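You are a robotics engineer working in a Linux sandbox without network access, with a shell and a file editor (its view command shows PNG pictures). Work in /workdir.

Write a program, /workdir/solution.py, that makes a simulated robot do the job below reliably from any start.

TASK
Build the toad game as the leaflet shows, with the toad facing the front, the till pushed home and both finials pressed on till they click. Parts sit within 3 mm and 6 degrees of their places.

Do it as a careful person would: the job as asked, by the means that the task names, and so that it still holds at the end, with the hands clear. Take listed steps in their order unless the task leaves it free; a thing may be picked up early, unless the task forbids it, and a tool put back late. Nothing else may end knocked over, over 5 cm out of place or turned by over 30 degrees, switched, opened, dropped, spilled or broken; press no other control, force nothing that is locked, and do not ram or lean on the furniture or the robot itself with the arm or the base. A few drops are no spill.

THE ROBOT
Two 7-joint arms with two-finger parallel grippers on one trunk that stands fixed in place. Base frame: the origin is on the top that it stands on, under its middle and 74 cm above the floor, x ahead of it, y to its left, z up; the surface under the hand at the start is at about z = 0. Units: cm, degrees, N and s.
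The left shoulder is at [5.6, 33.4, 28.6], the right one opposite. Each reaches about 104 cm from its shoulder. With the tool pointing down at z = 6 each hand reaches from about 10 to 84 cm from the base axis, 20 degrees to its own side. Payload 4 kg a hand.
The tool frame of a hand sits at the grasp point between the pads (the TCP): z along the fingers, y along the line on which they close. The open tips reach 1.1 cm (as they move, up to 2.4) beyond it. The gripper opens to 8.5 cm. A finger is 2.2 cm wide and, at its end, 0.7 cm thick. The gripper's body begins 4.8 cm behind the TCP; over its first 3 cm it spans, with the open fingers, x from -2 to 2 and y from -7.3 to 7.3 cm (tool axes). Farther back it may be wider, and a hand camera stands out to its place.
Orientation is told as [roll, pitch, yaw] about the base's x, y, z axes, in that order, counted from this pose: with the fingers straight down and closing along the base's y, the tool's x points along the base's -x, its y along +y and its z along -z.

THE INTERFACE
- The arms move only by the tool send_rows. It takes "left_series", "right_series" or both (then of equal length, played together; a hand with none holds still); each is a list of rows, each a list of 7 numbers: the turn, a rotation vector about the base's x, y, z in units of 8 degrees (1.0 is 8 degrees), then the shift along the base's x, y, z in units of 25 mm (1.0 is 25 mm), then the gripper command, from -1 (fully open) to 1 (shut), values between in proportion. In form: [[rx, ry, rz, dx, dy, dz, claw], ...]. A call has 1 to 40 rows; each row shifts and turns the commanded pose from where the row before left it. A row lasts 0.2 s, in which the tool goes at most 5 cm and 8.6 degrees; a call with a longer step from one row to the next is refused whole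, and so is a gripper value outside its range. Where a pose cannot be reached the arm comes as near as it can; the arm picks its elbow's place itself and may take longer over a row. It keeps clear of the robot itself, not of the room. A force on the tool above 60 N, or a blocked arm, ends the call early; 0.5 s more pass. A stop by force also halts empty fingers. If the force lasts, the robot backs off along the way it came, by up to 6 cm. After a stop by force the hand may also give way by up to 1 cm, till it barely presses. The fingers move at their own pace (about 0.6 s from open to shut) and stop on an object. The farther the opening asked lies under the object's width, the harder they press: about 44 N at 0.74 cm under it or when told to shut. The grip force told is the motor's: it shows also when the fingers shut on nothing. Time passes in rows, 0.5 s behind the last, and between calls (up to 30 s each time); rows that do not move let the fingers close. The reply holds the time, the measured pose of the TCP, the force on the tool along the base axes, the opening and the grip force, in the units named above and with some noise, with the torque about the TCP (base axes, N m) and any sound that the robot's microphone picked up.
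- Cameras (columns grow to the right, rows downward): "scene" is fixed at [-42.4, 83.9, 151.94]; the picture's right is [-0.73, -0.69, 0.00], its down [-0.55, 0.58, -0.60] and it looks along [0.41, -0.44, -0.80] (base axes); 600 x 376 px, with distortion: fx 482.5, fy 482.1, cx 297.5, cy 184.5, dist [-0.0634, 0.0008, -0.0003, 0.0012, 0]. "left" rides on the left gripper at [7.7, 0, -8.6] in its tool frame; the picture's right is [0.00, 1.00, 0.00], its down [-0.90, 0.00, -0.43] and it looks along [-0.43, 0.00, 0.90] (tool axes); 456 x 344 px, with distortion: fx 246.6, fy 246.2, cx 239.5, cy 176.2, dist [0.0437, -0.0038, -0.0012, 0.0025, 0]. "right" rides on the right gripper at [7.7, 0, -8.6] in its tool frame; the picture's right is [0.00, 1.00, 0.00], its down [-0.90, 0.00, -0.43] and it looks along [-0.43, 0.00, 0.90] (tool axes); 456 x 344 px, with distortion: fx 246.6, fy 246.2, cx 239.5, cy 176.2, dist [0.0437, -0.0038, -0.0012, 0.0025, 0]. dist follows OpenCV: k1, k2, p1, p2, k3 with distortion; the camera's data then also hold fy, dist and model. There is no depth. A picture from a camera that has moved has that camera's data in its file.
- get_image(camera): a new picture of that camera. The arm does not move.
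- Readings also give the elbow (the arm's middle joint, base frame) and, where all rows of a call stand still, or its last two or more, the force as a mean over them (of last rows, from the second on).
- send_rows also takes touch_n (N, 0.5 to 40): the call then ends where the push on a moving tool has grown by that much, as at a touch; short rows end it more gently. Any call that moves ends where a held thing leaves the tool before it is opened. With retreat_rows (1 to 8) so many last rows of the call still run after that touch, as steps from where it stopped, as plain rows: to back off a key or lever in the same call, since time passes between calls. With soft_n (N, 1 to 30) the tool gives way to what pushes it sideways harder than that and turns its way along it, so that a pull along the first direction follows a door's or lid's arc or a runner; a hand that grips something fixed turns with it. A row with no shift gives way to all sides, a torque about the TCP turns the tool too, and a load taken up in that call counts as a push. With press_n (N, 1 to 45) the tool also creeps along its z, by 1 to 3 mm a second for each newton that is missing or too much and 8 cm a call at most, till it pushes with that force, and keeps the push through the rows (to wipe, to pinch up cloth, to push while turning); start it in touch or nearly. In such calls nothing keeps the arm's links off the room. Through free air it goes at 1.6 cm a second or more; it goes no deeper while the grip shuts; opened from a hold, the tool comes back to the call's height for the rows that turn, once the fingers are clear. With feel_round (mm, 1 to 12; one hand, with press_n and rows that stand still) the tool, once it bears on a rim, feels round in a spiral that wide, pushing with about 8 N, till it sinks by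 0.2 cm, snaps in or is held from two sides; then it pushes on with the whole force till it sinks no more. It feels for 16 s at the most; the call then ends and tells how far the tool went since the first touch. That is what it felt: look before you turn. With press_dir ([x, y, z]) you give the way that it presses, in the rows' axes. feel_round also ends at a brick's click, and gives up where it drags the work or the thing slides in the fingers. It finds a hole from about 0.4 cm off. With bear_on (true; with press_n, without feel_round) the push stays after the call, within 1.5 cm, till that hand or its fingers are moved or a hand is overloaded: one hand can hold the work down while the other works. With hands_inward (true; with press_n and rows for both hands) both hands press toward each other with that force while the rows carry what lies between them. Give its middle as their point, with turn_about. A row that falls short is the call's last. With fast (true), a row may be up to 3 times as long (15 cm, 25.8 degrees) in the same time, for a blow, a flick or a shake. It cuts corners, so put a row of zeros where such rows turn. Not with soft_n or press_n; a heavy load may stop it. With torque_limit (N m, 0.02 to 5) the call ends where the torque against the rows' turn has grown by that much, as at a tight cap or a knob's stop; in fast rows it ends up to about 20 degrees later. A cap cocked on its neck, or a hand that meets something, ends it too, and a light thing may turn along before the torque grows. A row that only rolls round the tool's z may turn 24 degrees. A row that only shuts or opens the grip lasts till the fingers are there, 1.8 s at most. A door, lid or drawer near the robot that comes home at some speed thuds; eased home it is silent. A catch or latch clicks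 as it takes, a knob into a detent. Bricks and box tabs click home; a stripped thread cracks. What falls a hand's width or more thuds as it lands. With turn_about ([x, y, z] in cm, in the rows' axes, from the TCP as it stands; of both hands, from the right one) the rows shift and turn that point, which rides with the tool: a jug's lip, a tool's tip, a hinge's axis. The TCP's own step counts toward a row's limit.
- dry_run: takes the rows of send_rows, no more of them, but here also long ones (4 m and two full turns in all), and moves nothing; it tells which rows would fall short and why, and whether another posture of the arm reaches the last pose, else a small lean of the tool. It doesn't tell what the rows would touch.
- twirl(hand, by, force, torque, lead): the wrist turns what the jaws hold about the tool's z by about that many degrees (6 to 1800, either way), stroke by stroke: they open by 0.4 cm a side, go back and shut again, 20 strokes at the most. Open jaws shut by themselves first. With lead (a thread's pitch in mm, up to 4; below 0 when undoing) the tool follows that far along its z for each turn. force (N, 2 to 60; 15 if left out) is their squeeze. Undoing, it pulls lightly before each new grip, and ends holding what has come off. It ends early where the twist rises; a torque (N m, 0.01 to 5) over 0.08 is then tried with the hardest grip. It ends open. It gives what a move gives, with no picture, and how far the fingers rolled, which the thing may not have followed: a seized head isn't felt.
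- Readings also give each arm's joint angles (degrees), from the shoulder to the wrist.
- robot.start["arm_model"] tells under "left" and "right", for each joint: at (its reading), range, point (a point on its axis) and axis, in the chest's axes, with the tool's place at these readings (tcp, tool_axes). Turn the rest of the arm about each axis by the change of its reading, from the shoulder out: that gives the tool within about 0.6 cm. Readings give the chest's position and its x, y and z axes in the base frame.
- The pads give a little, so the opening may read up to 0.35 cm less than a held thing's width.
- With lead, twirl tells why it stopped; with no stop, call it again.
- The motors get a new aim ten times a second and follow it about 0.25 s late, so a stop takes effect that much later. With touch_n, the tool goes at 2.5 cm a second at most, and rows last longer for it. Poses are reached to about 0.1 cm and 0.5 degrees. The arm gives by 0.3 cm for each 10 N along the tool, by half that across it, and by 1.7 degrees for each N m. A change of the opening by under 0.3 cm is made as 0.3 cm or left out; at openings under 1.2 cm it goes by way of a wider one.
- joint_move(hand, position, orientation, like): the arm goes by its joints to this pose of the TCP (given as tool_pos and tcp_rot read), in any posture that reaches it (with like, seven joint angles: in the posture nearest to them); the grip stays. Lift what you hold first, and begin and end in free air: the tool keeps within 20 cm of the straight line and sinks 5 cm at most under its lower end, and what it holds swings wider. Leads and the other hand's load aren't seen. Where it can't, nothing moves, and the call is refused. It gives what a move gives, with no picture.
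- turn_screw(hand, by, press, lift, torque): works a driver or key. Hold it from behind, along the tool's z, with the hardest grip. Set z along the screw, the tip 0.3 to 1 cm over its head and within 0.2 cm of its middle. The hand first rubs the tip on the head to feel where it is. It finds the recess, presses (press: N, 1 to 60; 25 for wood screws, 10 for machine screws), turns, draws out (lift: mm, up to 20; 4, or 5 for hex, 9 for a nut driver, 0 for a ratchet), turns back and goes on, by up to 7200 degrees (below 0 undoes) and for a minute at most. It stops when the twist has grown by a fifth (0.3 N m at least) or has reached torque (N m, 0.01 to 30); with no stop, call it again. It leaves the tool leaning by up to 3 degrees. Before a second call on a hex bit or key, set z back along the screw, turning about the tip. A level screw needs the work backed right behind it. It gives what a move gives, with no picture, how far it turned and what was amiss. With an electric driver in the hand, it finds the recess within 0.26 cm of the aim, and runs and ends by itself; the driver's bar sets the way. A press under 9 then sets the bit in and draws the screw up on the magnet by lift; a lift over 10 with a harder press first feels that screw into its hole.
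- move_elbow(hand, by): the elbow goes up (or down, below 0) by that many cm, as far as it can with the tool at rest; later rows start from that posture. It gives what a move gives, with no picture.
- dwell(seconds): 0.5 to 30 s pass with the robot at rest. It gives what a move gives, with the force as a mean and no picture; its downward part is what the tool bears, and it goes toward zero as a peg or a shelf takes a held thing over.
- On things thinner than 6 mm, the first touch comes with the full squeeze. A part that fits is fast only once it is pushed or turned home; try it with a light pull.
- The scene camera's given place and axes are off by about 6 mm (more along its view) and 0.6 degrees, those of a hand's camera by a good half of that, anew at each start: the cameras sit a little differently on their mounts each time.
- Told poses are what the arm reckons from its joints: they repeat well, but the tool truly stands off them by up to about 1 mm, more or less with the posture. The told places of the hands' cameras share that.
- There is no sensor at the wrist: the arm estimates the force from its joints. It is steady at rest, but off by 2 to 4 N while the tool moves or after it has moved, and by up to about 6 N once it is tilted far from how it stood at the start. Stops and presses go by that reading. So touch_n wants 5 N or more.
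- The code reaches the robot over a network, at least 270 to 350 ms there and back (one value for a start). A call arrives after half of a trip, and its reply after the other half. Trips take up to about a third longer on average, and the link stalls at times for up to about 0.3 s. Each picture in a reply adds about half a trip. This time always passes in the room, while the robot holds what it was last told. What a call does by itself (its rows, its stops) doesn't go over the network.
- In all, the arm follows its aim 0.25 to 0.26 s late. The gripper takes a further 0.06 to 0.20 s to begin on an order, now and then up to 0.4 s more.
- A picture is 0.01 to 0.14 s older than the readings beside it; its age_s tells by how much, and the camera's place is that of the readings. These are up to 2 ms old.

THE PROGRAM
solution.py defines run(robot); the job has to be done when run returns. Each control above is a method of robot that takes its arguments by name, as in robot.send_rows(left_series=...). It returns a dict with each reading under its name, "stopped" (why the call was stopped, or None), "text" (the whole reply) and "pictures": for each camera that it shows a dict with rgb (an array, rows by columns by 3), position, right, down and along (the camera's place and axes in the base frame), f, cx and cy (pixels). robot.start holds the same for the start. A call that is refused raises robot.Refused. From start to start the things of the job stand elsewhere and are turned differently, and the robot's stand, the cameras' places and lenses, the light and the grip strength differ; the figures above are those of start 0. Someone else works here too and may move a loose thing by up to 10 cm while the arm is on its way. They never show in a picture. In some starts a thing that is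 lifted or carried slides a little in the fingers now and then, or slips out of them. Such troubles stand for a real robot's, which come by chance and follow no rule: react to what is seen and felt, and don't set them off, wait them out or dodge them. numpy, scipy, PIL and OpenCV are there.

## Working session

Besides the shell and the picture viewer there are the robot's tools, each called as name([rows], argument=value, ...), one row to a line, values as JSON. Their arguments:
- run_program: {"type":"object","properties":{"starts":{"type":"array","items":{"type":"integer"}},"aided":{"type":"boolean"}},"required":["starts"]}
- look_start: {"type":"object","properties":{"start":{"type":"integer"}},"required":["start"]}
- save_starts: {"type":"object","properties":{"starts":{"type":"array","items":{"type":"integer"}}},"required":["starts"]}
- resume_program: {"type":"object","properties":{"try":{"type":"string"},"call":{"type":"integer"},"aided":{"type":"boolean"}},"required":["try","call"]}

Start 0 reads:
clock: 0.0
left_tool_pos: [39.34, 23.8, 36.82]
left_tcp_rot: [0.0, 0.0, 0.0]
left_ft_force: [0.0, 0.0, 0.0]
left_wrist_torque: [0.0, 0.0, 0.0]
left_finger_gap: 8.53
left_gripper_force: 0.2
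left_joint angles: [-45.5, 26.5, -92.0, 89.1, 26.5, 91.7, 134.1]
left_elbow: [17.88, 46.79, 66.5]
right_tool_pos: [43.05, -16.15, 29.84]
right_tcp_rot: [-0.1, -0.1, 0.2]
right_ft_force: [0.0, 0.0, 0.0]
right_wrist_torque: [0.0, 0.0, 0.0]
right_finger_gap: 8.53
right_gripper_force: 0.1
right_joint angles: [-8.8, 20.0, -46.1, 90.3, 14.9, 75.9, 141.0]
right_elbow: [19.69, -35.9, 68.31]
chest position: [0.01, -0.01, 28.58]
chest axes: [[1.0, -0.0002, 0.0], [0.0002, 1.0, 0.0], [0.0, 0.0, 1.0]]
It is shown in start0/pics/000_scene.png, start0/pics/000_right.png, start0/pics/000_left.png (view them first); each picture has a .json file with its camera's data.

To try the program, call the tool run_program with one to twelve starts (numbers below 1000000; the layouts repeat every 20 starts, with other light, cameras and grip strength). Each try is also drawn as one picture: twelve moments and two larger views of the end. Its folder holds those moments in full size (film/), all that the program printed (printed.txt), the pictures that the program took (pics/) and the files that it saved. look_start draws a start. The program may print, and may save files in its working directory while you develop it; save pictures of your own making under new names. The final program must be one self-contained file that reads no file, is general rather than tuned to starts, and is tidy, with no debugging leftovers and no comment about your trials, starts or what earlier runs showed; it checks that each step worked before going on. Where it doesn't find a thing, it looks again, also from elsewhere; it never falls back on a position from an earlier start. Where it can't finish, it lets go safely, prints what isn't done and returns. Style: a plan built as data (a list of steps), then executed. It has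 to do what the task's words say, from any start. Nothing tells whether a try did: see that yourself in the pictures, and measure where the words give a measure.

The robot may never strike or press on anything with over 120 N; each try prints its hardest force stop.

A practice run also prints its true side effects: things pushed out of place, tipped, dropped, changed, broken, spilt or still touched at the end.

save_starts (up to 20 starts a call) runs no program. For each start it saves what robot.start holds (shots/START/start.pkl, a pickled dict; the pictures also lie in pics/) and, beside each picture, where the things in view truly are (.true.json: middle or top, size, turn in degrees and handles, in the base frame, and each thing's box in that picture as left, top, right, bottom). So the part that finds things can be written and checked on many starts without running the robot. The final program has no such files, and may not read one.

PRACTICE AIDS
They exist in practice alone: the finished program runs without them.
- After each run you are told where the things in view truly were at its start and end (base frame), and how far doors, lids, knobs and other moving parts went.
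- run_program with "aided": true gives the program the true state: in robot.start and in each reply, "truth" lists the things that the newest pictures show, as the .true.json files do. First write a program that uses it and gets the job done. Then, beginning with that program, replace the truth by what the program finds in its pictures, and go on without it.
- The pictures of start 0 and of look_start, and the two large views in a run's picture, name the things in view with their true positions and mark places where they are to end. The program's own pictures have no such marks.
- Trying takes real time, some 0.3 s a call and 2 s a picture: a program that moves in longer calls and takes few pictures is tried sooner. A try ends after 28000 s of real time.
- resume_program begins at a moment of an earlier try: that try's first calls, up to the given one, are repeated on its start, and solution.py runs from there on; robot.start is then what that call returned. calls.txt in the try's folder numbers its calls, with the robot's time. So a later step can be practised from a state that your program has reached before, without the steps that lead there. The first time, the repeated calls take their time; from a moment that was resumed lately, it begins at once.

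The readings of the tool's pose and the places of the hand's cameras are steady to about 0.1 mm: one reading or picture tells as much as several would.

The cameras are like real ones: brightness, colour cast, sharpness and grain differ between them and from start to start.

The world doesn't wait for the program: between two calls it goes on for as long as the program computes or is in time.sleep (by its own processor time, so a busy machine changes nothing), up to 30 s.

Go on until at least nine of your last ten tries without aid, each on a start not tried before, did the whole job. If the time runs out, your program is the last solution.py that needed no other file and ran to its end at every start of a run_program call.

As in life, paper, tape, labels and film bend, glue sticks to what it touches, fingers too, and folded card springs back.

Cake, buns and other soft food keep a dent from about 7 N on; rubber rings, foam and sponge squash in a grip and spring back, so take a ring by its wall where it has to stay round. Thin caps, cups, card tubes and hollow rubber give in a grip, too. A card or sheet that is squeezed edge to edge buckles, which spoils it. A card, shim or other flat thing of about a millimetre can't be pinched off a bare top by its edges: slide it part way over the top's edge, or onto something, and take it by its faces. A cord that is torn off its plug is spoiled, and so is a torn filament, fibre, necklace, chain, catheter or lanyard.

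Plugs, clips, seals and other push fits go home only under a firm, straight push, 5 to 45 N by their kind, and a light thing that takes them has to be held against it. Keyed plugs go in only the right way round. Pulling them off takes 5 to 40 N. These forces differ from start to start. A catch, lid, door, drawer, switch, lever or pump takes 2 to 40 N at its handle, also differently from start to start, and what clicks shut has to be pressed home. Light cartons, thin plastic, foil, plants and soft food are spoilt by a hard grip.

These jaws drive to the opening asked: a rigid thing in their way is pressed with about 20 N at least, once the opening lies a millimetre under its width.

```bash
cd /workdir; ls -laR . | head -50; for f in start0/pics/*.json; do echo $f; cat $f; echo; done; nproc; free -g; python3 -V; pip list 2>/dev/null
```

```text
.:
total 16
drwxr-xr-x  4 agent agent 4096 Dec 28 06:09 .
drwxr-xr-x 22 root  root  4096 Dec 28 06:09 ..
drwxr-xr-x  2 agent agent 4096 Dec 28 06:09 pics
drwxr-xr-x  3 agent agent 4096 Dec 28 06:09 start0

./pics:
total 8
drwxr-xr-x 2 agent agent 4096 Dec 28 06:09 .
drwxr-xr-x 4 agent agent 4096 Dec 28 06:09 ..

./start0:
total 12
drwxr-xr-x 3 agent agent 4096 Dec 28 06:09 .
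drwxr-xr-x 4 agent agent 4096 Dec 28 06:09 ..
drwxr-xr-x 2 agent agent 4096 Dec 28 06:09 pics

./start0/pics:
total 796
drwxr-xr-x 2 agent agent   4096 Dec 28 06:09 .
drwxr-xr-x 3 agent agent   4096 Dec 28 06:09 ..
-rw-r--r-- 1 agent agent    273 Jan  1  1970 000_left.json
-rw-r--r-- 1 agent agent 228589 Jan  1  1970 000_left.png
-rw-r--r-- 1 agent agent    274 Jan  1  1970 000_right.json
-rw-r--r-- 1 agent agent 216022 Jan  1  1970 000_right.png
-rw-r--r-- 1 agent agent    275 Jan  1  1970 000_scene.json
-rw-r--r-- 1 agent agent 347259 Jan  1  1970 000_scene.png
start0/pics/000_left.json
{"position": [31.75, 23.93, 45.38], "right": [0.0023, 1.0, -0.0029], "down": [0.9026, -0.0009, 0.4304], "along": [0.4304, -0.0037, -0.9026], "f": 246.6, "cx": 239.5, "cy": 176.2, "fy": 246.2, "dist": [0.0437, -0.0038, -0.0012, 0.0025, 0], "model": "radial", "age_s": 0.047}
start0/pics/000_right.json
{"position": [35.25, -16.16, 38.46], "right": [-0.0004, 1.0, -0.0042], "down": [0.9024, 0.0022, 0.4309], "along": [0.4309, -0.0035, -0.9024], "f": 246.6, "cx": 239.5, "cy": 176.2, "fy": 246.2, "dist": [0.0437, -0.0038, -0.0012, 0.0025, 0], "model": "radial", "age_s": 0.029}
start0/pics/000_scene.json
{"position": [-42.4, 83.9, 151.94], "right": [-0.7282, -0.6853, 0.0], "down": [-0.5474, 0.5817, -0.6017], "along": [0.4124, -0.4382, -0.7987], "f": 482.5, "cx": 297.5, "cy": 184.5, "fy": 482.1, "dist": [-0.0634, 0.0008, -0.0003, 0.0012, 0], "model": "radial", "age_s": 0.026}
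2
               total        used        free      shared  buff/cache   available
Mem:               3           0           3           0           0           3
Swap:              0           0           0
Python 3.13.15
```

View /workdir/start0/pics/000_scene.png

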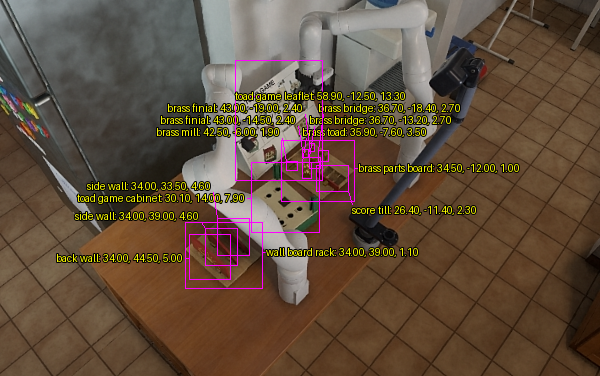

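View /workdir/start0/pics/000_right.png

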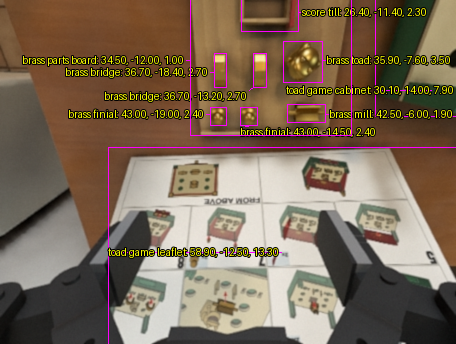

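View /workdir/start0/pics/000_left.png

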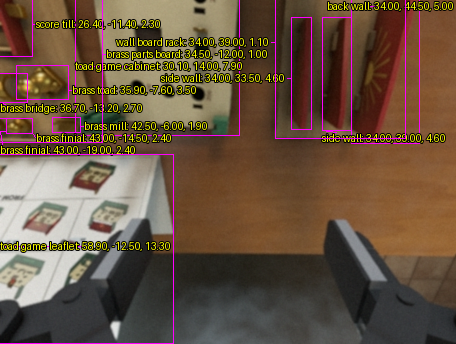

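save_starts(starts=[0,1,2,3,4,5,6,7,8,9,10,11,12,13,14,15,16,17,18,19])

```text
shots/0: start.pkl, pics/000_scene.true.json, pics/000_right.true.json, pics/000_left.true.json
shots/1: start.pkl, pics/000_scene.true.json, pics/000_right.true.json, pics/000_left.true.json
shots/2: start.pkl, pics/000_scene.true.json, pics/000_right.true.json, pics/000_left.true.json
shots/3: start.pkl, pics/000_scene.true.json, pics/000_right.true.json, pics/000_left.true.json
shots/4: start.pkl, pics/000_scene.true.json, pics/000_right.true.json, pics/000_left.true.json
shots/5: start.pkl, pics/000_scene.true.json, pics/000_right.true.json, pics/000_left.true.json
shots/6: start.pkl, pics/000_scene.true.json, pics/000_right.true.json, pics/000_left.true.json
shots/7: start.pkl, pics/000_scene.true.json, pics/000_right.true.json, pics/000_left.true.json
shots/8: start.pkl, pics/000_scene.true.json, pics/000_right.true.json, pics/000_left.true.json
shots/9: start.pkl, pics/000_scene.true.json, pics/000_right.true.json, pics/000_left.true.json
shots/10: start.pkl, pics/000_scene.true.json, pics/000_right.true.json, pics/000_left.true.json
shots/11: start.pkl, pics/000_scene.true.json, pics/000_right.true.json, pics/000_left.true.json
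shots/12: start.pkl, pics/000_scene.true.json, pics/000_right.true.json, pics/000_left.true.json
shots/13: start.pkl, pics/000_scene.true.json, pics/000_right.true.json, pics/000_left.true.json
shots/14: start.pkl, pics/000_scene.true.json, pics/000_right.true.json, pics/000_left.true.json
shots/15: start.pkl, pics/000_scene.true.json, pics/000_right.true.json, pics/000_left.true.json
shots/16: start.pkl, pics/000_scene.true.json, pics/000_right.true.json, pics/000_left.true.json
shots/17: start.pkl, pics/000_scene.true.json, pics/000_right.true.json, pics/000_left.true.json
shots/18: start.pkl, pics/000_scene.true.json, pics/000_right.true.json, pics/000_left.true.json
shots/19: start.pkl, pics/000_scene.true.json, pics/000_right.true.json, pics/000_left.true.json
```

```bash
cd /workdir; python3 -c "
import json,glob,pickle
for s in range(20):
    t=json.load(open(f'shots/{s}/pics/000_scene.true.json'))
    d=pickle.load(open(f'shots/{s}/start.pkl','rb'))
    print('---',s, d['left_tool_pos'], d['right_tool_pos'], d['scene']['position'], d['left']['rgb'].shape, d['left']['f'], d['chest position'])
    for o in t['things']:
        print('   ',o['name'],o['centre'],o['size'],o['yaw'],o['tilt'], {k:v for k,v in o.items() if k not in ('name','centre','size','yaw','tilt','box','foot_top_z')} or '')
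" > /tmp/all.txt; head -90 /tmp/all.txt; grep -- --- /tmp/all.txt
```

```text
Traceback (most recent call last):
  File "<string>", line 6, in <module>
    print('---',s, d['left_tool_pos'], d['right_tool_pos'], d['scene']['position'], d['left']['rgb'].shape, d['left']['f'], d['chest position'])
                                                            ~^^^^^^^^^
KeyError: 'scene'
```

```bash
cd /workdir; mkdir -p tmp; python3 -c "
import cv2,numpy as np
ims=[cv2.imread(f'shots/{s}/pics/000_scene.png') for s in range(20)]
print([i.shape for i in ims])
ims=[cv2.resize(i,(480,300)) for i in ims]
cv2.imwrite('tmp/scenes.png',np.vstack([np.hstack(ims[r*4:r*4+4]) for r in range(5)]))
"
```

```text
[(376, 600, 3), (376, 600, 3), (376, 600, 3), (376, 600, 3), (376, 600, 3), (376, 600, 3), (376, 600, 3), (376, 600, 3), (376, 600, 3), (376, 600, 3), (376, 600, 3), (376, 600, 3), (376, 600, 3), (376, 600, 3), (376, 600, 3), (376, 600, 3), (376, 600, 3), (376, 600, 3), (376, 600, 3), (376, 600, 3)]
```

View /workdir/tmp/scenes.png

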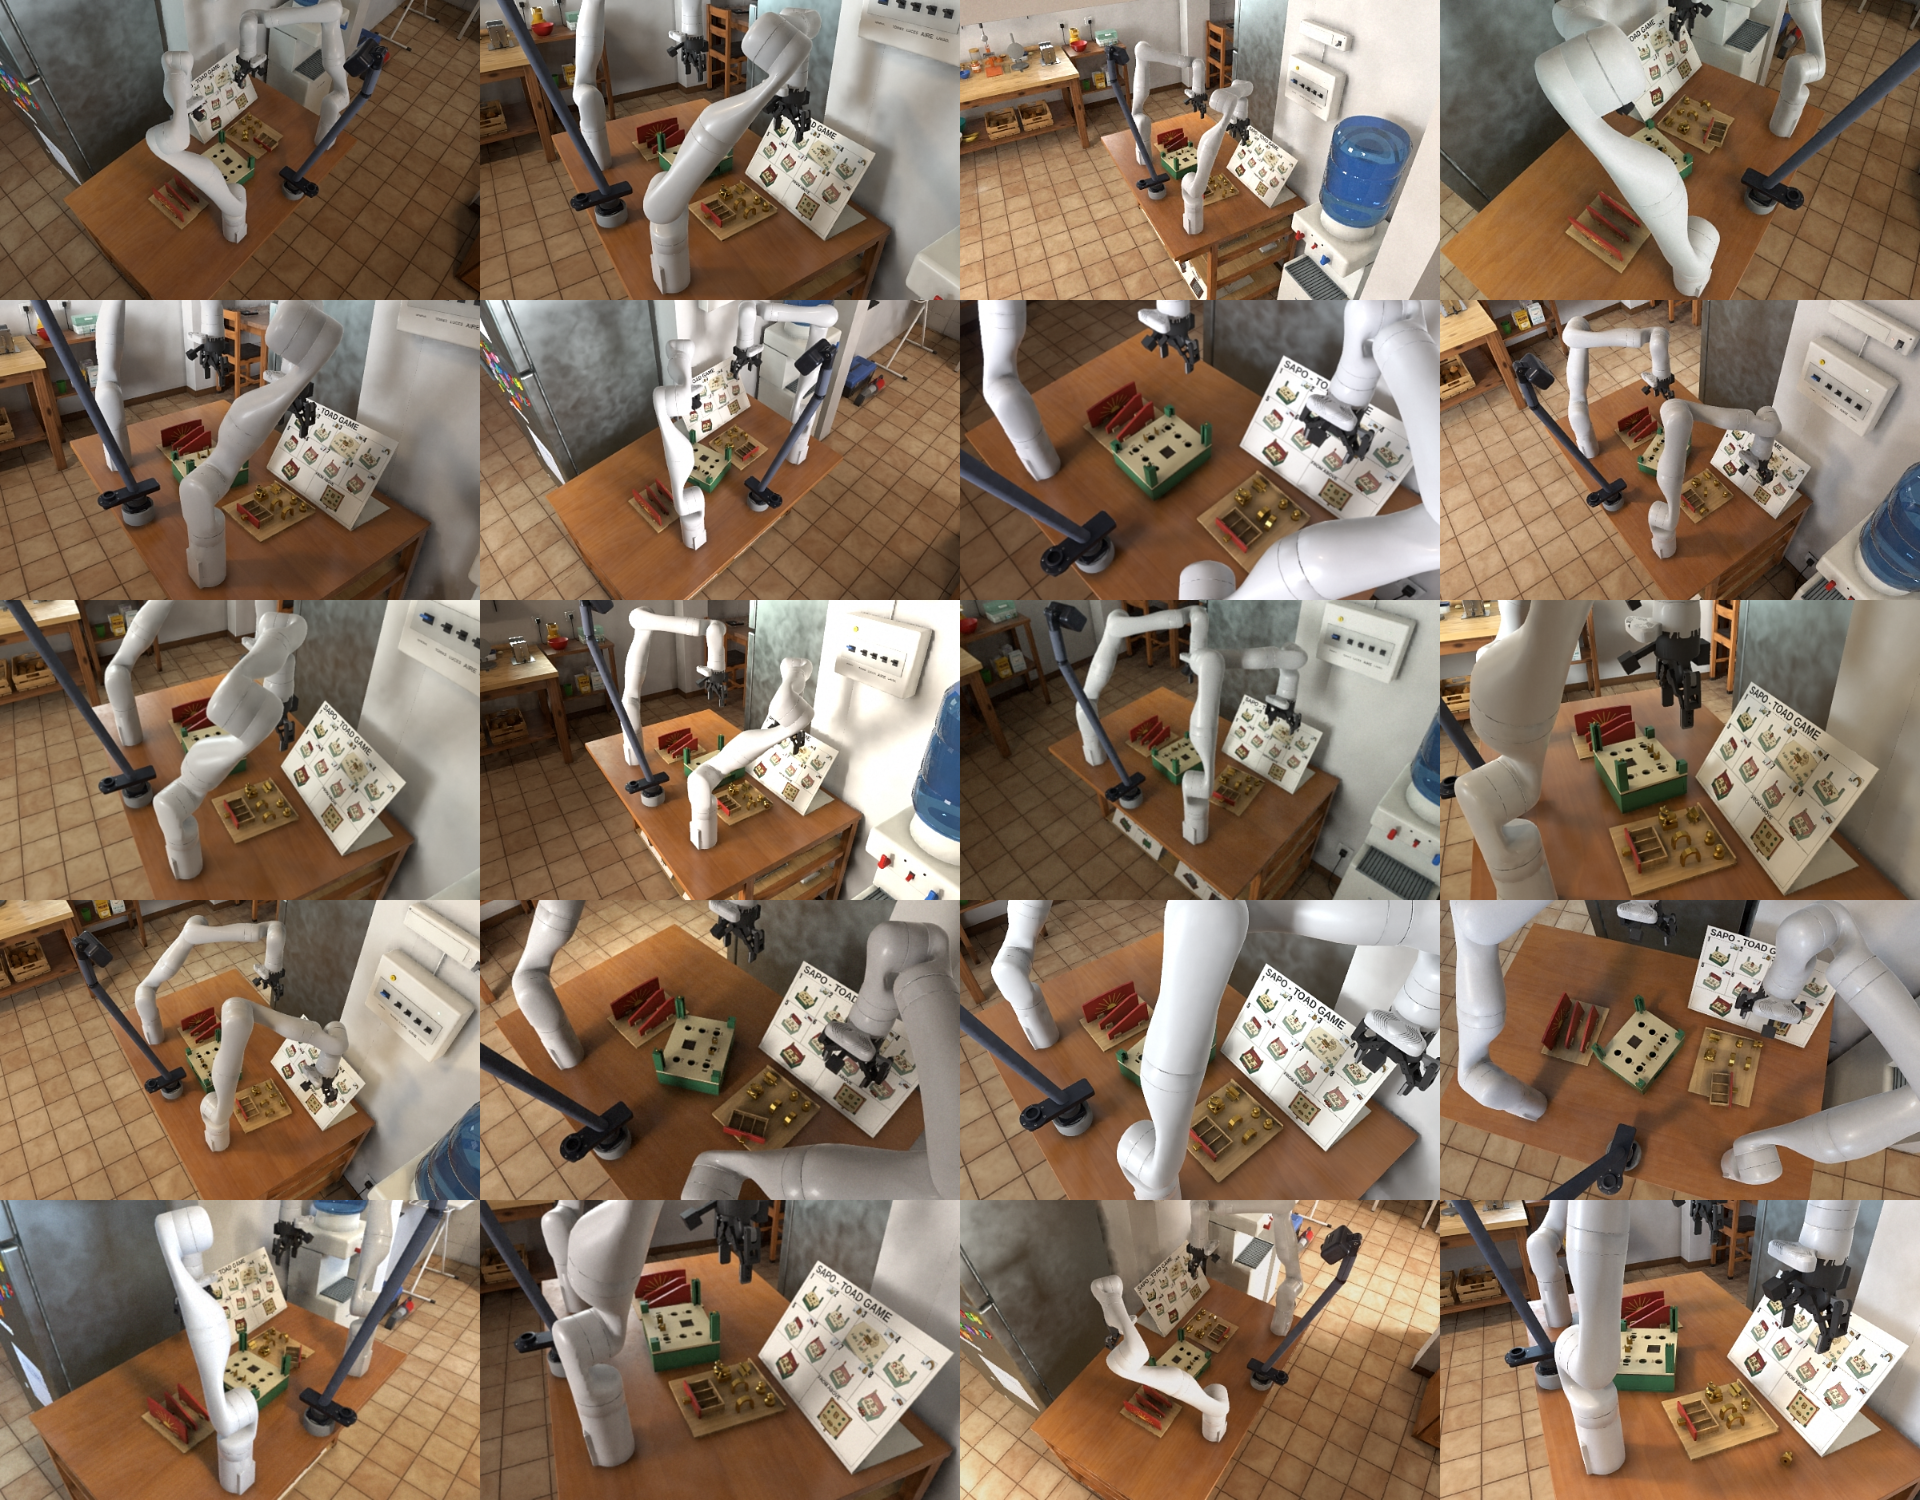

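```bash
cd /workdir; python3 -c "
import json,glob,pickle
for s in range(20):
    T={}
    for c in ('scene','left','right'):
        t=json.load(open(f'shots/{s}/pics/000_{c}.true.json'))
        for o in t['things']: T[(o['name'],tuple(o['centre']))]=o
    d=pickle.load(open(f'shots/{s}/start.pkl','rb'))
    P=d['pictures']
    print('---',s, d['left_tool_pos'], d['right_tool_pos'], P['scene']['position'], P['left']['rgb'].shape, P['left']['f'], P['left']['cx'],P['left']['cy'], d['chest position'])
    for o in T.values():
        print('   ',o['name'],o['centre'],o['size'],o['yaw'],o['tilt'], {k:v for k,v in o.items() if k not in ('name','centre','size','yaw','tilt','box','foot_top_z')} or '')
" > /tmp/all.txt; cat /tmp/all.txt
```

```text
--- 0 [39.34, 23.8, 36.82] [43.05, -16.15, 29.84] [-42.4   83.9  151.94] (344, 456, 3) 246.6 239.5 176.2 [0.01, -0.01, 28.58]
    toad game cabinet [30.1, 14.0, 7.9] [22.0, 18.0, 15.8] 175.0 0 
    back wall [34.0, 44.5, 5.0] [18.8, 0.8, 8.3] 0.0 0 
    side wall [34.0, 39.0, 4.6] [14.8, 0.8, 7.6] 0.0 0 
    side wall [34.0, 33.5, 4.6] [14.8, 0.8, 7.6] 0.0 0 
    brass toad [35.9, -7.6, 3.5] [3.6, 4.3, 5.4] 39.0 0 
    brass mill [42.5, -6.0, 1.9] [5.4, 2.9, 2.9] -90.0 45 
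    brass bridge [36.7, -13.2, 2.7] [4.2, 1.4, 3.8] 0.0 0 
    brass bridge [36.7, -18.4, 2.7] [4.2, 1.4, 3.8] 0.0 0 
    score till [26.4, -11.4, 2.3] [11.2, 8.6, 3.0] 179.0 0 
    brass finial [43.0, -14.5, 2.4] [2.4, 2.4, 3.2] -90.0 0 
    brass finial [43.0, -19.0, 2.4] [2.4, 2.4, 3.2] -90.0 0 
    toad game leaflet [58.9, -12.5, 13.3] [42.0, 19.3, 26.5] -88.0 0 
    brass parts board [34.5, -12.0, 1.0] [20.0, 23.0, 2.0] -90.0 0 
    wall board rack [34.0, 39.0, 1.1] [17.0, 22.0, 2.2] -90.0 0 
--- 1 [41.73, 19.24, 34.76] [47.46, -26.66, 30.77] [-20.59 -98.63  83.47] (344, 456, 3) 246.6 239.5 176.2 [0.0, -0.0, 28.58]
    toad game cabinet [37.2, 11.1, 7.9] [22.0, 18.0, 15.8] 4.0 0 
    back wall [34.0, 39.5, 5.0] [18.8, 0.8, 8.3] 0.0 0 
    side wall [34.0, 34.0, 4.6] [14.8, 0.8, 7.6] 0.0 0 
    side wall [34.0, 28.5, 4.6] [14.8, 0.8, 7.6] 0.0 0 
    brass toad [36.6, -10.9, 3.5] [3.6, 4.3, 5.4] -86.0 0 
    brass mill [43.0, -10.5, 1.9] [5.4, 2.9, 2.9] -86.0 45 
    brass bridge [37.7, -18.1, 2.7] [4.2, 1.4, 3.8] 4.0 0 
    brass bridge [38.1, -23.3, 2.7] [4.2, 1.4, 3.8] 4.0 0 
    score till [29.0, -17.5, 2.3] [11.2, 8.6, 3.0] -86.0 0 
    brass finial [44.1, -18.9, 2.4] [2.4, 2.4, 3.2] -86.0 0 
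    brass finial [44.4, -23.4, 2.4] [2.4, 2.4, 3.2] -86.0 0 
    toad game leaflet [60.9, -22.7, 13.3] [42.0, 19.3, 26.5] -90.0 0 
    brass parts board [35.5, -17.0, 1.0] [20.0, 23.0, 2.0] -86.0 0 
    wall board rack [34.0, 34.0, 1.1] [17.0, 22.0, 2.2] -90.0 0 
--- 2 [39.42, 23.62, 29.44] [44.03, -13.22, 30.18] [ -57.52 -156.54  143.9 ] (344, 456, 3) 246.6 239.5 176.2 [0.02, -0.0, 28.57]
    toad game cabinet [24.7, 15.4, 7.9] [22.0, 18.0, 15.8] -174.0 0 
    back wall [29.0, 44.5, 5.0] [18.8, 0.8, 8.3] 0.0 0 
    side wall [29.0, 39.0, 4.6] [14.8, 0.8, 7.6] 0.0 0 
    side wall [29.0, 33.5, 4.6] [14.8, 0.8, 7.6] 0.0 0 
    brass toad [30.9, -6.3, 3.5] [3.6, 4.3, 5.4] -92.0 0 
    brass mill [37.3, -6.5, 1.9] [5.4, 2.9, 2.9] -92.0 45 
    brass bridge [31.3, -13.5, 2.7] [4.2, 1.4, 3.8] -2.0 0 
    brass bridge [32.0, -20.1, 2.7] [4.2, 1.4, 3.8] 42.0 0 
    score till [22.7, -12.1, 2.3] [11.2, 8.6, 3.0] -92.0 0 
    brass finial [37.4, -12.4, 1.9] [2.4, 2.4, 3.2] 163.0 101 
    brass finial [37.5, -19.5, 2.4] [2.4, 2.4, 3.2] -92.0 0 
    toad game leaflet [57.1, -19.0, 13.3] [42.0, 19.3, 26.5] -88.0 0 
    brass parts board [29.2, -12.3, 1.0] [20.0, 23.0, 2.0] -92.0 0 
    wall board rack [29.0, 39.0, 1.1] [17.0, 22.0, 2.2] -90.0 0 
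--- 3 [42.91, 16.51, 28.2] [46.82, -27.64, 30.27] [-4.07 53.42 92.35] (344, 456, 3) 246.6 239.5 176.2 [0.01, -0.01, 28.58]
    toad game cabinet [37.0, 8.6, 7.9] [22.0, 18.0, 15.8] -15.0 0 
    back wall [34.0, 39.5, 5.0] [18.8, 0.8, 8.3] 0.0 0 
    side wall [34.0, 34.0, 4.6] [14.8, 0.8, 7.6] 0.0 0 
    side wall [34.0, 28.5, 4.6] [14.8, 0.8, 7.6] 0.0 0 
    brass toad [36.1, -11.0, 3.5] [3.6, 4.3, 5.4] -90.0 0 
    brass mill [42.5, -11.0, 1.9] [5.4, 2.9, 2.9] -90.0 45 
    brass bridge [36.7, -18.2, 2.7] [4.2, 1.4, 3.8] 0.0 0 
    brass bridge [35.2, -25.5, 2.7] [4.2, 1.4, 3.8] -11.0 0 
    score till [25.9, -15.6, 2.3] [11.2, 8.6, 3.0] 102.0 0 
    brass finial [41.8, -18.1, 1.9] [2.4, 2.4, 3.2] -98.0 101 
    brass finial [43.0, -24.0, 2.4] [2.4, 2.4, 3.2] -90.0 0 
    toad game leaflet [59.9, -27.3, 13.3] [42.0, 19.3, 26.5] -90.0 0 
    brass parts board [34.5, -17.0, 1.0] [20.0, 23.0, 2.0] -90.0 0 
    wall board rack [34.0, 34.0, 1.1] [17.0, 22.0, 2.2] -90.0 0 
--- 4 [36.09, 10.68, 35.13] [36.6, -27.91, 32.92] [-28.29 -95.88  80.41] (344, 456, 3) 246.6 239.5 176.2 [-0.0, 0.03, 28.58]
    toad game cabinet [29.3, 4.8, 7.9] [22.0, 18.0, 15.8] 173.0 0 
    back wall [34.0, 34.5, 5.0] [18.8, 0.8, 8.3] 0.0 0 
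    side wall [34.0, 29.0, 4.6] [14.8, 0.8, 7.6] 0.0 0 
    side wall [34.0, 23.5, 4.6] [14.8, 0.8, 7.6] 0.0 0 
    brass toad [36.9, -15.6, 3.5] [3.6, 4.3, 5.4] -89.0 0 
    brass mill [43.3, -15.4, 1.9] [5.4, 2.9, 2.9] -89.0 45 
    brass bridge [37.7, -22.8, 2.7] [4.2, 1.4, 3.8] 1.0 0 
    brass bridge [37.8, -28.0, 2.7] [4.2, 1.4, 3.8] 1.0 0 
    score till [29.0, -21.8, 2.3] [11.2, 8.6, 3.0] -89.0 0 
    brass finial [44.0, -23.9, 2.4] [2.4, 2.4, 3.2] -89.0 0 
    brass finial [44.1, -28.4, 2.4] [2.4, 2.4, 3.2] -89.0 0 
    brass parts board [35.5, -21.6, 1.0] [20.0, 23.0, 2.0] -89.0 0 
    toad game leaflet [59.6, -22.7, 13.3] [42.0, 19.3, 26.5] -91.0 0 
    wall board rack [34.0, 29.0, 1.1] [17.0, 22.0, 2.2] -90.0 0 
--- 5 [36.49, 9.16, 35.83] [37.79, -26.35, 37.32] [-57.49  80.48 145.24] (344, 456, 3) 246.6 239.5 176.2 [-0.0, 0.01, 28.59]
    toad game cabinet [30.9, 6.6, 7.9] [22.0, 18.0, 15.8] -166.0 0 
    back wall [29.0, 39.5, 5.0] [18.8, 0.8, 8.3] 0.0 0 
    side wall [29.0, 34.0, 4.6] [14.8, 0.8, 7.6] 0.0 0 
    side wall [29.0, 28.5, 4.6] [14.8, 0.8, 7.6] 0.0 0 
    brass toad [31.4, -12.9, 3.5] [3.6, 4.3, 5.4] -81.0 0 
    brass mill [37.5, -11.0, 1.9] [5.4, 2.9, 2.9] -90.0 45 
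    brass bridge [33.5, -18.5, 2.7] [4.2, 1.4, 3.8] -121.0 0 
    brass bridge [31.7, -23.4, 2.7] [4.2, 1.4, 3.8] 0.0 0 
    score till [23.0, -17.0, 2.3] [11.2, 8.6, 3.0] -90.0 0 
    brass finial [38.0, -19.5, 2.4] [2.4, 2.4, 3.2] -90.0 0 
    brass finial [38.0, -24.0, 2.4] [2.4, 2.4, 3.2] -90.0 0 
    toad game leaflet [55.7, -22.8, 13.3] [42.0, 19.3, 26.5] -89.0 0 
    brass parts board [29.5, -17.0, 1.0] [20.0, 23.0, 2.0] -90.0 0 
    wall board rack [29.0, 34.0, 1.1] [17.0, 22.0, 2.2] -90.0 0 
--- 6 [43.94, 13.83, 28.17] [45.04, -30.44, 30.03] [ -9.03 -45.9   91.68] (344, 456, 3) 246.6 239.5 176.2 [0.02, -0.01, 28.57]
    toad game cabinet [32.1, 9.0, 7.9] [22.0, 18.0, 15.8] 178.0 0 
    back wall [34.0, 34.5, 5.0] [18.8, 0.8, 8.3] 0.0 0 
    side wall [34.0, 29.0, 4.6] [14.8, 0.8, 7.6] 0.0 0 
    side wall [34.0, 23.5, 4.6] [14.8, 0.8, 7.6] 0.0 0 
    brass toad [37.7, -16.8, 3.5] [3.6, 4.3, 5.4] -95.0 0 
    brass mill [44.1, -17.4, 1.9] [5.4, 2.9, 2.9] -95.0 45 
    brass bridge [37.7, -24.0, 2.7] [4.2, 1.4, 3.8] -5.0 0 
    brass bridge [36.9, -27.0, 2.7] [4.2, 1.4, 3.8] -175.0 0 
    score till [29.1, -22.0, 2.3] [11.2, 8.6, 3.0] -95.0 0 
    brass finial [43.8, -25.9, 2.4] [2.4, 2.4, 3.2] -95.0 0 
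    brass finial [43.4, -30.4, 2.4] [2.4, 2.4, 3.2] -95.0 0 
    toad game leaflet [61.3, -24.8, 13.3] [42.0, 19.3, 26.5] -91.0 0 
    brass parts board [35.6, -22.6, 1.0] [20.0, 23.0, 2.0] -95.0 0 
    wall board rack [34.0, 29.0, 1.1] [17.0, 22.0, 2.2] -90.0 0 
--- 7 [36.51, 8.96, 37.09] [44.69, -41.1, 30.02] [-29.55 -92.08 154.19] (344, 456, 3) 246.6 239.5 176.2 [-0.0, -0.0, 28.58]
    toad game cabinet [33.1, 4.6, 7.9] [22.0, 18.0, 15.8] -153.0 0 
    back wall [34.0, 34.5, 5.0] [18.8, 0.8, 8.3] 0.0 0 
    side wall [34.0, 29.0, 4.6] [14.8, 0.8, 7.6] 0.0 0 
    side wall [34.0, 23.5, 4.6] [14.8, 0.8, 7.6] 0.0 0 
    brass toad [36.1, -16.0, 3.5] [3.6, 4.3, 5.4] -90.0 0 
    brass mill [42.5, -16.0, 1.9] [5.4, 2.9, 2.9] -90.0 45 
    brass bridge [29.4, -30.1, 2.7] [4.2, 1.4, 3.8] 176.0 0 
    brass bridge [36.5, -22.6, 2.7] [4.2, 1.4, 3.8] -130.0 0 
    score till [28.0, -22.0, 2.3] [11.2, 8.6, 3.0] -90.0 0 
    brass finial [43.8, -21.5, 1.9] [2.4, 2.4, 3.2] 26.0 101 
    brass finial [43.0, -29.0, 2.4] [2.4, 2.4, 3.2] -90.0 0 
    toad game leaflet [60.9, -30.2, 13.3] [42.0, 19.3, 26.5] -86.0 0 
    brass parts board [34.5, -22.0, 1.0] [20.0, 23.0, 2.0] -90.0 0 
    wall board rack [34.0, 29.0, 1.1] [17.0, 22.0, 2.2] -90.0 0 
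--- 8 [53.71, 8.41, 28.51] [36.76, -27.67, 34.38] [ -7.43 -96.03 101.71] (344, 456, 3) 246.6 239.5 176.2 [0.0, 0.01, 28.58]
    toad game cabinet [31.3, 6.6, 7.9] [22.0, 18.0, 15.8] -93.0 0 
    back wall [34.0, 34.5, 5.0] [18.8, 0.8, 8.3] 0.0 0 
    side wall [34.0, 29.0, 4.6] [14.8, 0.8, 7.6] 0.0 0 
    side wall [34.0, 23.5, 4.6] [14.8, 0.8, 7.6] 0.0 0 
    brass toad [35.4, -16.9, 3.5] [3.6, 4.3, 5.4] -91.0 0 
    brass mill [41.8, -17.0, 1.9] [5.4, 2.9, 2.9] -91.0 45 
    brass bridge [35.9, -24.1, 2.7] [4.2, 1.4, 3.8] -1.0 0 
    brass bridge [35.8, -29.3, 2.7] [4.2, 1.4, 3.8] -1.0 0 
    score till [27.2, -22.7, 2.3] [11.2, 8.6, 3.0] -91.0 0 
    brass finial [42.2, -25.5, 2.4] [2.4, 2.4, 3.2] -91.0 0 
    brass finial [42.1, -30.0, 2.4] [2.4, 2.4, 3.2] -91.0 0 
    brass parts board [33.7, -22.8, 1.0] [20.0, 23.0, 2.0] -91.0 0 
    toad game leaflet [60.2, -30.5, 13.3] [42.0, 19.3, 26.5] -95.0 0 
    wall board rack [34.0, 29.0, 1.1] [17.0, 22.0, 2.2] -90.0 0 
--- 9 [36.93, 7.24, 35.12] [42.08, -34.51, 30.9] [ -48.92 -123.94  106.1 ] (344, 456, 3) 246.6 239.5 176.2 [0.01, -0.02, 28.57]
    toad game cabinet [31.9, 0.4, 7.9] [22.0, 18.0, 15.8] 5.0 0 
    back wall [29.0, 34.5, 5.0] [18.8, 0.8, 8.3] 0.0 0 
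    side wall [29.0, 29.0, 4.6] [14.8, 0.8, 7.6] 0.0 0 
    side wall [29.0, 23.5, 4.6] [14.8, 0.8, 7.6] 0.0 0 
    brass toad [31.1, -16.0, 3.5] [3.6, 4.3, 5.4] -90.0 0 
    brass mill [37.5, -16.0, 1.9] [5.4, 2.9, 2.9] -90.0 45 
    brass bridge [33.4, -23.2, 2.7] [4.2, 1.4, 3.8] 108.0 0 
    brass bridge [31.7, -28.4, 2.7] [4.2, 1.4, 3.8] 0.0 0 
    score till [23.0, -22.0, 2.3] [11.2, 8.6, 3.0] -90.0 0 
    brass finial [37.5, -26.5, 1.9] [2.4, 2.4, 3.2] -159.0 101 
    brass finial [37.7, -30.6, 2.0] [2.4, 2.4, 3.2] 55.0 94 
    toad game leaflet [56.3, -22.2, 13.3] [42.0, 19.3, 26.5] -89.0 0 
    brass parts board [29.5, -22.0, 1.0] [20.0, 23.0, 2.0] -90.0 0 
    wall board rack [29.0, 29.0, 1.1] [17.0, 22.0, 2.2] -90.0 0 
--- 10 [45.91, 2.92, 36.57] [46.19, -40.29, 34.87] [-63.21 -97.43 125.64] (344, 456, 3) 246.6 239.5 176.2 [0.01, -0.01, 28.58]
    toad game cabinet [31.1, -0.6, 7.9] [22.0, 18.0, 15.8] 174.0 0 
    back wall [34.0, 29.5, 5.0] [18.8, 0.8, 8.3] 0.0 0 
    side wall [34.0, 24.0, 4.6] [14.8, 0.8, 7.6] 0.0 0 
    side wall [34.0, 18.5, 4.6] [14.8, 0.8, 7.6] 0.0 0 
    brass toad [35.4, -22.6, 3.5] [3.6, 4.3, 5.4] -82.0 0 
    brass mill [41.8, -21.7, 1.9] [5.4, 2.9, 2.9] -82.0 45 
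    brass bridge [37.0, -29.6, 2.7] [4.2, 1.4, 3.8] 8.0 0 
    brass bridge [37.7, -34.8, 2.7] [4.2, 1.4, 3.8] 8.0 0 
    score till [28.2, -29.6, 2.3] [11.2, 8.6, 3.0] -82.0 0 
    brass finial [43.4, -30.1, 2.4] [2.4, 2.4, 3.2] -82.0 0 
    brass finial [44.0, -34.5, 2.4] [2.4, 2.4, 3.2] -82.0 0 
    toad game leaflet [60.7, -28.8, 13.3] [42.0, 19.3, 26.5] -91.0 0 
    brass parts board [34.7, -28.7, 1.0] [20.0, 23.0, 2.0] -82.0 0 
    wall board rack [34.0, 24.0, 1.1] [17.0, 22.0, 2.2] -90.0 0 
--- 11 [45.98, -0.08, 37.3] [37.26, -26.97, 33.7] [ 14.25 -83.24  63.82] (344, 456, 3) 246.6 239.5 176.2 [-0.01, -0.0, 28.58]
    toad game cabinet [36.6, -0.8, 7.9] [22.0, 18.0, 15.8] 96.0 0 
    back wall [34.0, 29.5, 5.0] [18.8, 0.8, 8.3] 0.0 0 
    side wall [34.0, 24.0, 4.6] [14.8, 0.8, 7.6] 0.0 0 
    side wall [34.0, 18.5, 4.6] [14.8, 0.8, 7.6] 0.0 0 
    brass toad [37.4, -20.7, 3.5] [3.6, 4.3, 5.4] -91.0 0 
    brass mill [43.8, -20.7, 1.9] [5.4, 2.9, 2.9] -91.0 45 
    brass bridge [37.9, -27.9, 2.7] [4.2, 1.4, 3.8] -1.0 0 
    brass bridge [37.8, -33.1, 2.7] [4.2, 1.4, 3.8] -1.0 0 
    score till [29.2, -26.6, 2.3] [11.2, 8.6, 3.0] -91.0 0 
    brass finial [44.2, -29.2, 2.4] [2.4, 2.4, 3.2] -91.0 0 
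    brass finial [44.1, -33.7, 2.4] [2.4, 2.4, 3.2] -91.0 0 
    brass parts board [35.7, -26.6, 1.0] [20.0, 23.0, 2.0] -91.0 0 
    toad game leaflet [61.1, -26.2, 13.3] [42.0, 19.3, 26.5] -90.0 0 
--- 12 [54.27, 3.48, 32.09] [41.64, -47.24, 29.63] [-23.72 -96.32 150.88] (344, 456, 3) 246.6 239.5 176.2 [0.01, -0.01, 28.59]
    toad game cabinet [21.8, -0.2, 7.9] [22.0, 18.0, 15.8] -92.0 0 
    back wall [29.0, 29.5, 5.0] [18.8, 0.8, 8.3] 0.0 0 
    side wall [29.0, 24.0, 4.6] [14.8, 0.8, 7.6] 0.0 0 
    side wall [29.0, 18.5, 4.6] [14.8, 0.8, 7.6] 0.0 0 
    brass toad [31.9, -21.4, 3.5] [3.6, 4.3, 5.4] -96.0 0 
    brass mill [38.2, -22.0, 1.9] [5.4, 2.9, 2.9] -96.0 45 
    brass bridge [31.8, -28.6, 2.7] [4.2, 1.4, 3.8] -6.0 0 
    brass bridge [31.2, -33.8, 2.7] [4.2, 1.4, 3.8] -6.0 0 
    score till [23.2, -26.5, 2.3] [11.2, 8.6, 3.0] -96.0 0 
    brass finial [37.3, -27.0, 1.9] [2.4, 2.4, 3.2] 132.0 101 
    brass finial [38.9, -32.1, 1.9] [2.4, 2.4, 3.2] -11.0 101 
    toad game leaflet [56.4, -31.3, 13.3] [42.0, 19.3, 26.5] -92.0 0 
    brass parts board [29.7, -27.2, 1.0] [20.0, 23.0, 2.0] -96.0 0 
--- 13 [53.81, 7.67, 29.4] [41.92, -34.64, 30.17] [ -5.4  -47.32  93.07] (344, 456, 3) 246.6 239.5 176.2 [-0.01, 0.0, 28.59]
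    toad game cabinet [34.5, 4.2, 7.9] [22.0, 18.0, 15.8] 33.0 0 
    back wall [34.0, 34.5, 5.0] [18.8, 0.8, 8.3] 0.0 0 
    side wall [34.0, 29.0, 4.6] [14.8, 0.8, 7.6] 0.0 0 
    side wall [34.0, 23.5, 4.6] [14.8, 0.8, 7.6] 0.0 0 
    brass toad [37.9, -16.1, 3.5] [3.6, 4.3, 5.4] -90.0 0 
    brass mill [44.3, -16.1, 1.9] [5.4, 2.9, 2.9] -90.0 45 
    brass bridge [38.5, -23.3, 2.7] [4.2, 1.4, 3.8] 0.0 0 
    brass bridge [38.5, -28.5, 2.7] [4.2, 1.4, 3.8] 0.0 0 
    score till [27.9, -22.2, 2.3] [11.2, 8.6, 3.0] -62.0 0 
    brass finial [44.8, -24.6, 2.4] [2.4, 2.4, 3.2] -90.0 0 
    brass finial [44.8, -29.1, 2.4] [2.4, 2.4, 3.2] -90.0 0 
    toad game leaflet [60.8, -26.3, 13.3] [42.0, 19.3, 26.5] -90.0 0 
    brass parts board [36.3, -22.1, 1.0] [20.0, 23.0, 2.0] -90.0 0 
    wall board rack [34.0, 29.0, 1.1] [17.0, 22.0, 2.2] -90.0 0 
--- 14 [45.99, -0.42, 38.17] [45.18, -49.76, 37.0] [ -4.97 -61.73  92.8 ] (344, 456, 3) 246.6 239.5 176.2 [-0.0, -0.01, 28.57]
    toad game cabinet [30.7, -1.0, 7.9] [22.0, 18.0, 15.8] -167.0 0 
    back wall [29.0, 29.5, 5.0] [18.8, 0.8, 8.3] 0.0 0 
    side wall [29.0, 24.0, 4.6] [14.8, 0.8, 7.6] 0.0 0 
    side wall [29.0, 18.5, 4.6] [14.8, 0.8, 7.6] 0.0 0 
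    brass toad [31.9, -21.1, 3.5] [3.6, 4.3, 5.4] -88.0 0 
    brass mill [38.3, -20.9, 1.9] [5.4, 2.9, 2.9] -88.0 45 
    brass bridge [32.7, -28.3, 2.7] [4.2, 1.4, 3.8] 2.0 0 
    brass bridge [32.9, -33.5, 2.7] [4.2, 1.4, 3.8] 2.0 0 
    score till [24.0, -27.3, 2.3] [11.2, 8.6, 3.0] -88.0 0 
    brass finial [39.1, -29.4, 2.4] [2.4, 2.4, 3.2] -88.0 0 
    brass finial [39.2, -33.9, 2.4] [2.4, 2.4, 3.2] -88.0 0 
    toad game leaflet [55.6, -27.2, 13.3] [42.0, 19.3, 26.5] -91.0 0 
--- 15 [54.01, 6.18, 32.99] [37.22, -27.0, 34.58] [ -1.65 -16.32 105.46] (344, 456, 3) 246.6 239.5 176.2 [-0.01, 0.01, 28.59]
    toad game cabinet [32.2, 4.3, 7.9] [22.0, 18.0, 15.8] -21.0 0 
    back wall [34.0, 34.5, 5.0] [18.8, 0.8, 8.3] 0.0 0 
    side wall [34.0, 29.0, 4.6] [14.8, 0.8, 7.6] 0.0 0 
    side wall [34.0, 23.5, 4.6] [14.8, 0.8, 7.6] 0.0 0 
    brass toad [36.9, -17.3, 3.5] [3.6, 4.3, 5.4] -90.0 0 
    brass mill [43.3, -17.4, 1.9] [5.4, 2.9, 2.9] -90.0 45 
    brass bridge [37.4, -24.5, 2.7] [4.2, 1.4, 3.8] 0.0 0 
    brass bridge [37.4, -29.7, 2.7] [4.2, 1.4, 3.8] 0.0 0 
    score till [26.9, -24.3, 2.3] [11.2, 8.6, 3.0] 10.0 0 
    brass finial [43.7, -25.9, 2.4] [2.4, 2.4, 3.2] -90.0 0 
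    brass finial [44.8, -32.0, 2.1] [2.4, 2.4, 3.2] -80.0 91 
    brass parts board [35.2, -23.3, 1.0] [20.0, 23.0, 2.0] -90.0 0 
    toad game leaflet [60.1, -27.4, 13.3] [42.0, 19.3, 26.5] -96.0 0 
    wall board rack [34.0, 29.0, 1.1] [17.0, 22.0, 2.2] -90.0 0 
--- 16 [44.62, 11.09, 27.95] [37.11, -27.21, 37.61] [-37.75  78.48  96.18] (344, 456, 3) 246.6 239.5 176.2 [0.01, 0.0, 28.59]
    toad game cabinet [28.8, 2.0, 7.9] [22.0, 18.0, 15.8] 180.0 0 
    back wall [34.0, 34.5, 5.0] [18.8, 0.8, 8.3] 0.0 0 
    side wall [34.0, 29.0, 4.6] [14.8, 0.8, 7.6] 0.0 0 
    side wall [34.0, 23.5, 4.6] [14.8, 0.8, 7.6] 0.0 0 
    brass toad [36.1, -15.8, 3.5] [3.6, 4.3, 5.4] -92.0 0 
    brass mill [42.5, -16.0, 1.9] [5.4, 2.9, 2.9] -92.0 45 
    brass bridge [37.6, -21.1, 2.7] [4.2, 1.4, 3.8] -109.0 0 
    brass bridge [36.2, -28.2, 2.7] [4.2, 1.4, 3.8] -2.0 0 
    score till [25.6, -21.7, 2.3] [11.2, 8.6, 3.0] -58.0 0 
    brass finial [42.6, -24.5, 2.4] [2.4, 2.4, 3.2] -92.0 0 
    brass finial [42.4, -29.0, 2.4] [2.4, 2.4, 3.2] -92.0 0 
    wall board rack [34.0, 29.0, 1.1] [17.0, 22.0, 2.2] -90.0 0 
    toad game leaflet [60.5, -29.9, 13.3] [42.0, 19.3, 26.5] -88.0 0 
    brass parts board [34.2, -21.7, 1.0] [20.0, 23.0, 2.0] -92.0 0 
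--- 17 [45.77, 4.25, 38.03] [34.38, -30.51, 35.81] [  5.82 -90.33  65.39] (344, 456, 3) 246.6 239.5 176.2 [-0.01, -0.0, 28.59]
    toad game cabinet [30.8, -1.7, 7.9] [22.0, 18.0, 15.8] -95.0 0 
    back wall [34.0, 29.5, 5.0] [18.8, 0.8, 8.3] 0.0 0 
    side wall [34.0, 24.0, 4.6] [14.8, 0.8, 7.6] 0.0 0 
    side wall [34.0, 18.5, 4.6] [14.8, 0.8, 7.6] 0.0 0 
    brass toad [36.1, -21.0, 3.5] [3.6, 4.3, 5.4] -90.0 0 
    brass mill [42.5, -21.0, 1.9] [5.4, 2.9, 2.9] -90.0 45 
    brass bridge [38.2, -27.3, 2.7] [4.2, 1.4, 3.8] -6.0 0 
    brass bridge [36.7, -33.4, 2.7] [4.2, 1.4, 3.8] 0.0 0 
    score till [28.0, -27.0, 2.3] [11.2, 8.6, 3.0] -90.0 0 
    brass finial [43.0, -29.5, 2.4] [2.4, 2.4, 3.2] -90.0 0 
    brass finial [43.0, -34.0, 2.4] [2.4, 2.4, 3.2] -90.0 0 
    brass parts board [34.5, -27.0, 1.0] [20.0, 23.0, 2.0] -90.0 0 
    toad game leaflet [58.8, -36.6, 13.3] [42.0, 19.3, 26.5] -91.0 0 
    wall board rack [34.0, 24.0, 1.1] [17.0, 22.0, 2.2] -90.0 0 
--- 18 [51.23, 30.76, 28.93] [43.28, -15.45, 35.81] [-24.79  93.16 153.34] (344, 456, 3) 246.6 239.5 176.2 [-0.01, 0.02, 28.57]
    toad game cabinet [34.3, 14.5, 7.9] [22.0, 18.0, 15.8] -96.0 0 
    back wall [34.0, 44.5, 5.0] [18.8, 0.8, 8.3] 0.0 0 
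    side wall [34.0, 39.0, 4.6] [14.8, 0.8, 7.6] 0.0 0 
    side wall [34.0, 33.5, 4.6] [14.8, 0.8, 7.6] 0.0 0 
    brass toad [37.5, -7.0, 3.5] [3.6, 4.3, 5.4] -93.0 0 
    brass mill [43.9, -7.3, 1.9] [5.4, 2.9, 2.9] -93.0 45 
    brass bridge [36.9, -13.5, 2.7] [4.2, 1.4, 3.8] 79.0 0 
    brass bridge [37.5, -19.5, 2.7] [4.2, 1.4, 3.8] -3.0 0 
    score till [29.1, -12.7, 2.3] [11.2, 8.6, 3.0] -93.0 0 
    brass finial [44.0, -15.9, 2.4] [2.4, 2.4, 3.2] -93.0 0 
    brass finial [43.8, -20.3, 2.4] [2.4, 2.4, 3.2] -93.0 0 
    toad game leaflet [61.0, -18.5, 13.3] [42.0, 19.3, 26.5] -92.0 0 
    wall board rack [34.0, 39.0, 1.1] [17.0, 22.0, 2.2] -90.0 0 
    brass parts board [35.6, -13.0, 1.0] [20.0, 23.0, 2.0] -93.0 0 
--- 19 [45.97, -0.86, 35.95] [41.34, -47.61, 32.73] [  0.17 -87.79  66.32] (344, 456, 3) 246.6 239.5 176.2 [-0.04, -0.01, 28.57]
    toad game cabinet [25.5, -5.5, 7.9] [22.0, 18.0, 15.8] -116.0 0 
    back wall [34.0, 24.5, 5.0] [18.8, 0.8, 8.3] 0.0 0 
    side wall [34.0, 19.0, 4.6] [14.8, 0.8, 7.6] 0.0 0 
    side wall [34.0, 13.5, 4.6] [14.8, 0.8, 7.6] 0.0 0 
    brass toad [37.0, -26.2, 3.5] [3.6, 4.3, 5.4] -92.0 0 
    brass mill [43.4, -26.5, 1.9] [5.4, 2.9, 2.9] -92.0 45 
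    brass bridge [37.3, -33.4, 2.7] [4.2, 1.4, 3.8] -2.0 0 
    brass bridge [37.4, -36.8, 2.7] [4.2, 1.4, 3.8] -7.0 0 
    score till [28.7, -31.9, 2.3] [11.2, 8.6, 3.0] -92.0 0 
    brass finial [42.8, -32.9, 1.9] [2.4, 2.4, 3.2] -84.0 101 
    brass finial [43.0, -50.0, 1.1] [2.4, 2.4, 3.2] -60.0 101 
    toad game leaflet [60.0, -31.6, 13.3] [42.0, 19.3, 26.5] -90.0 0 
    brass parts board [35.2, -32.1, 1.0] [20.0, 23.0, 2.0] -92.0 0 
    wall board rack [34.0, 19.0, 1.1] [17.0, 22.0, 2.2] -90.0 0 
```

```bash
cd /workdir; cat > lib0.py <<'EOF'
import numpy as np, pickle, cv2
from scipy.spatial.transform import Rotation as Rot
R0=np.diag([-1.,1,-1])
def rpy(r,p,y): return Rot.from_euler('xyz',[r,p,y],degrees=True).as_matrix()@R0
class Arm:
    def __init__(s,robot,side):
        s.r=robot; s.side=side; s.g=-1; s.read(robot.start); s.p=s.mp.copy(); s.R=s.mR.copy()
    def read(s,d):
        s.d=d; s.mp=np.array(d[s.side+'_tool_pos'],float); s.mR=rpy(*d[s.side+'_tcp_rot'])
    def rows(s,p,R,g=None,v=4.5,w=8):
        g=s.g if g is None else g
        dp=np.array(p,float)-s.p; rv=Rot.from_matrix(R@s.R.T).as_rotvec(degrees=True)
        n=int(max(1,np.ceil(np.linalg.norm(dp)/v),np.ceil(np.linalg.norm(rv)/w)))
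        s.p=np.array(p,float); s.R=R; s.g=g
        return [[*map(float,rv/n/8),*map(float,dp/n/2.5),g]]*n
    def go(s,p,R=None,g=None,v=4.5,w=8,**k):
        rows=s.rows(p,s.R if R is None else R,g,v,w)
        for i in range(0,len(rows),40):
            d=s.r.send_rows(**{s.side+'_series':rows[i:i+40]},**k); s.read(d)
        return d
    def cam_pose(s,target,R,dist,v=-0.25):
        # tool position so that the camera sees target at dist, v = tan offset (down)
        along=R@np.array([-.43,0,.903]); down=R@np.array([-.903,0,-.43])
        ray=along+v*down; ray/=np.linalg.norm(ray)
        return np.array(target)-dist*ray-R@np.array([7.7,0,-8.6])
N=[0]
def snap(robot,side,name):
    d=robot.get_image(camera=side)
    pickle.dump(d,open(f'{name}.pkl','wb'))
    return d
EOF
cat > ex1.py <<'EOF'
def run(robot):
    T={t['name']:t for t in robot.start['truth']} if isinstance(robot.start['truth'],list) else None
    print(robot.start['truth'])
    a=Arm(robot,'right'); l=Arm(robot,'left')
    d=l.go([30,45,35]); print(d['text']); print(d.keys(), d['pictures'].keys())
    c=np.array([58.9,-12.5,13.3]); up=np.array([.586,0,.81])
    R=rpy(0,-35,0)
    d=a.go(a.cam_pose(c,R,40),R); print(d['text']); snap(robot,'right','leaf_all')
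    for i,u in enumerate((10,2,-6,-12)):
        for j,y in enumerate((12,0,-12)):
            R=rpy(0,-38 if u>-5 else -25,0)
            p=a.cam_pose(c+up*u+[0,y,0],R,19.5,v=-.3)
            d=a.go(p,R); print(p,a.mp,d['stopped']); snap(robot,'right',f'leaf_{i}{j}')
EOF
cat lib0.py ex1.py > solution.py
```

```text
(no output)
```

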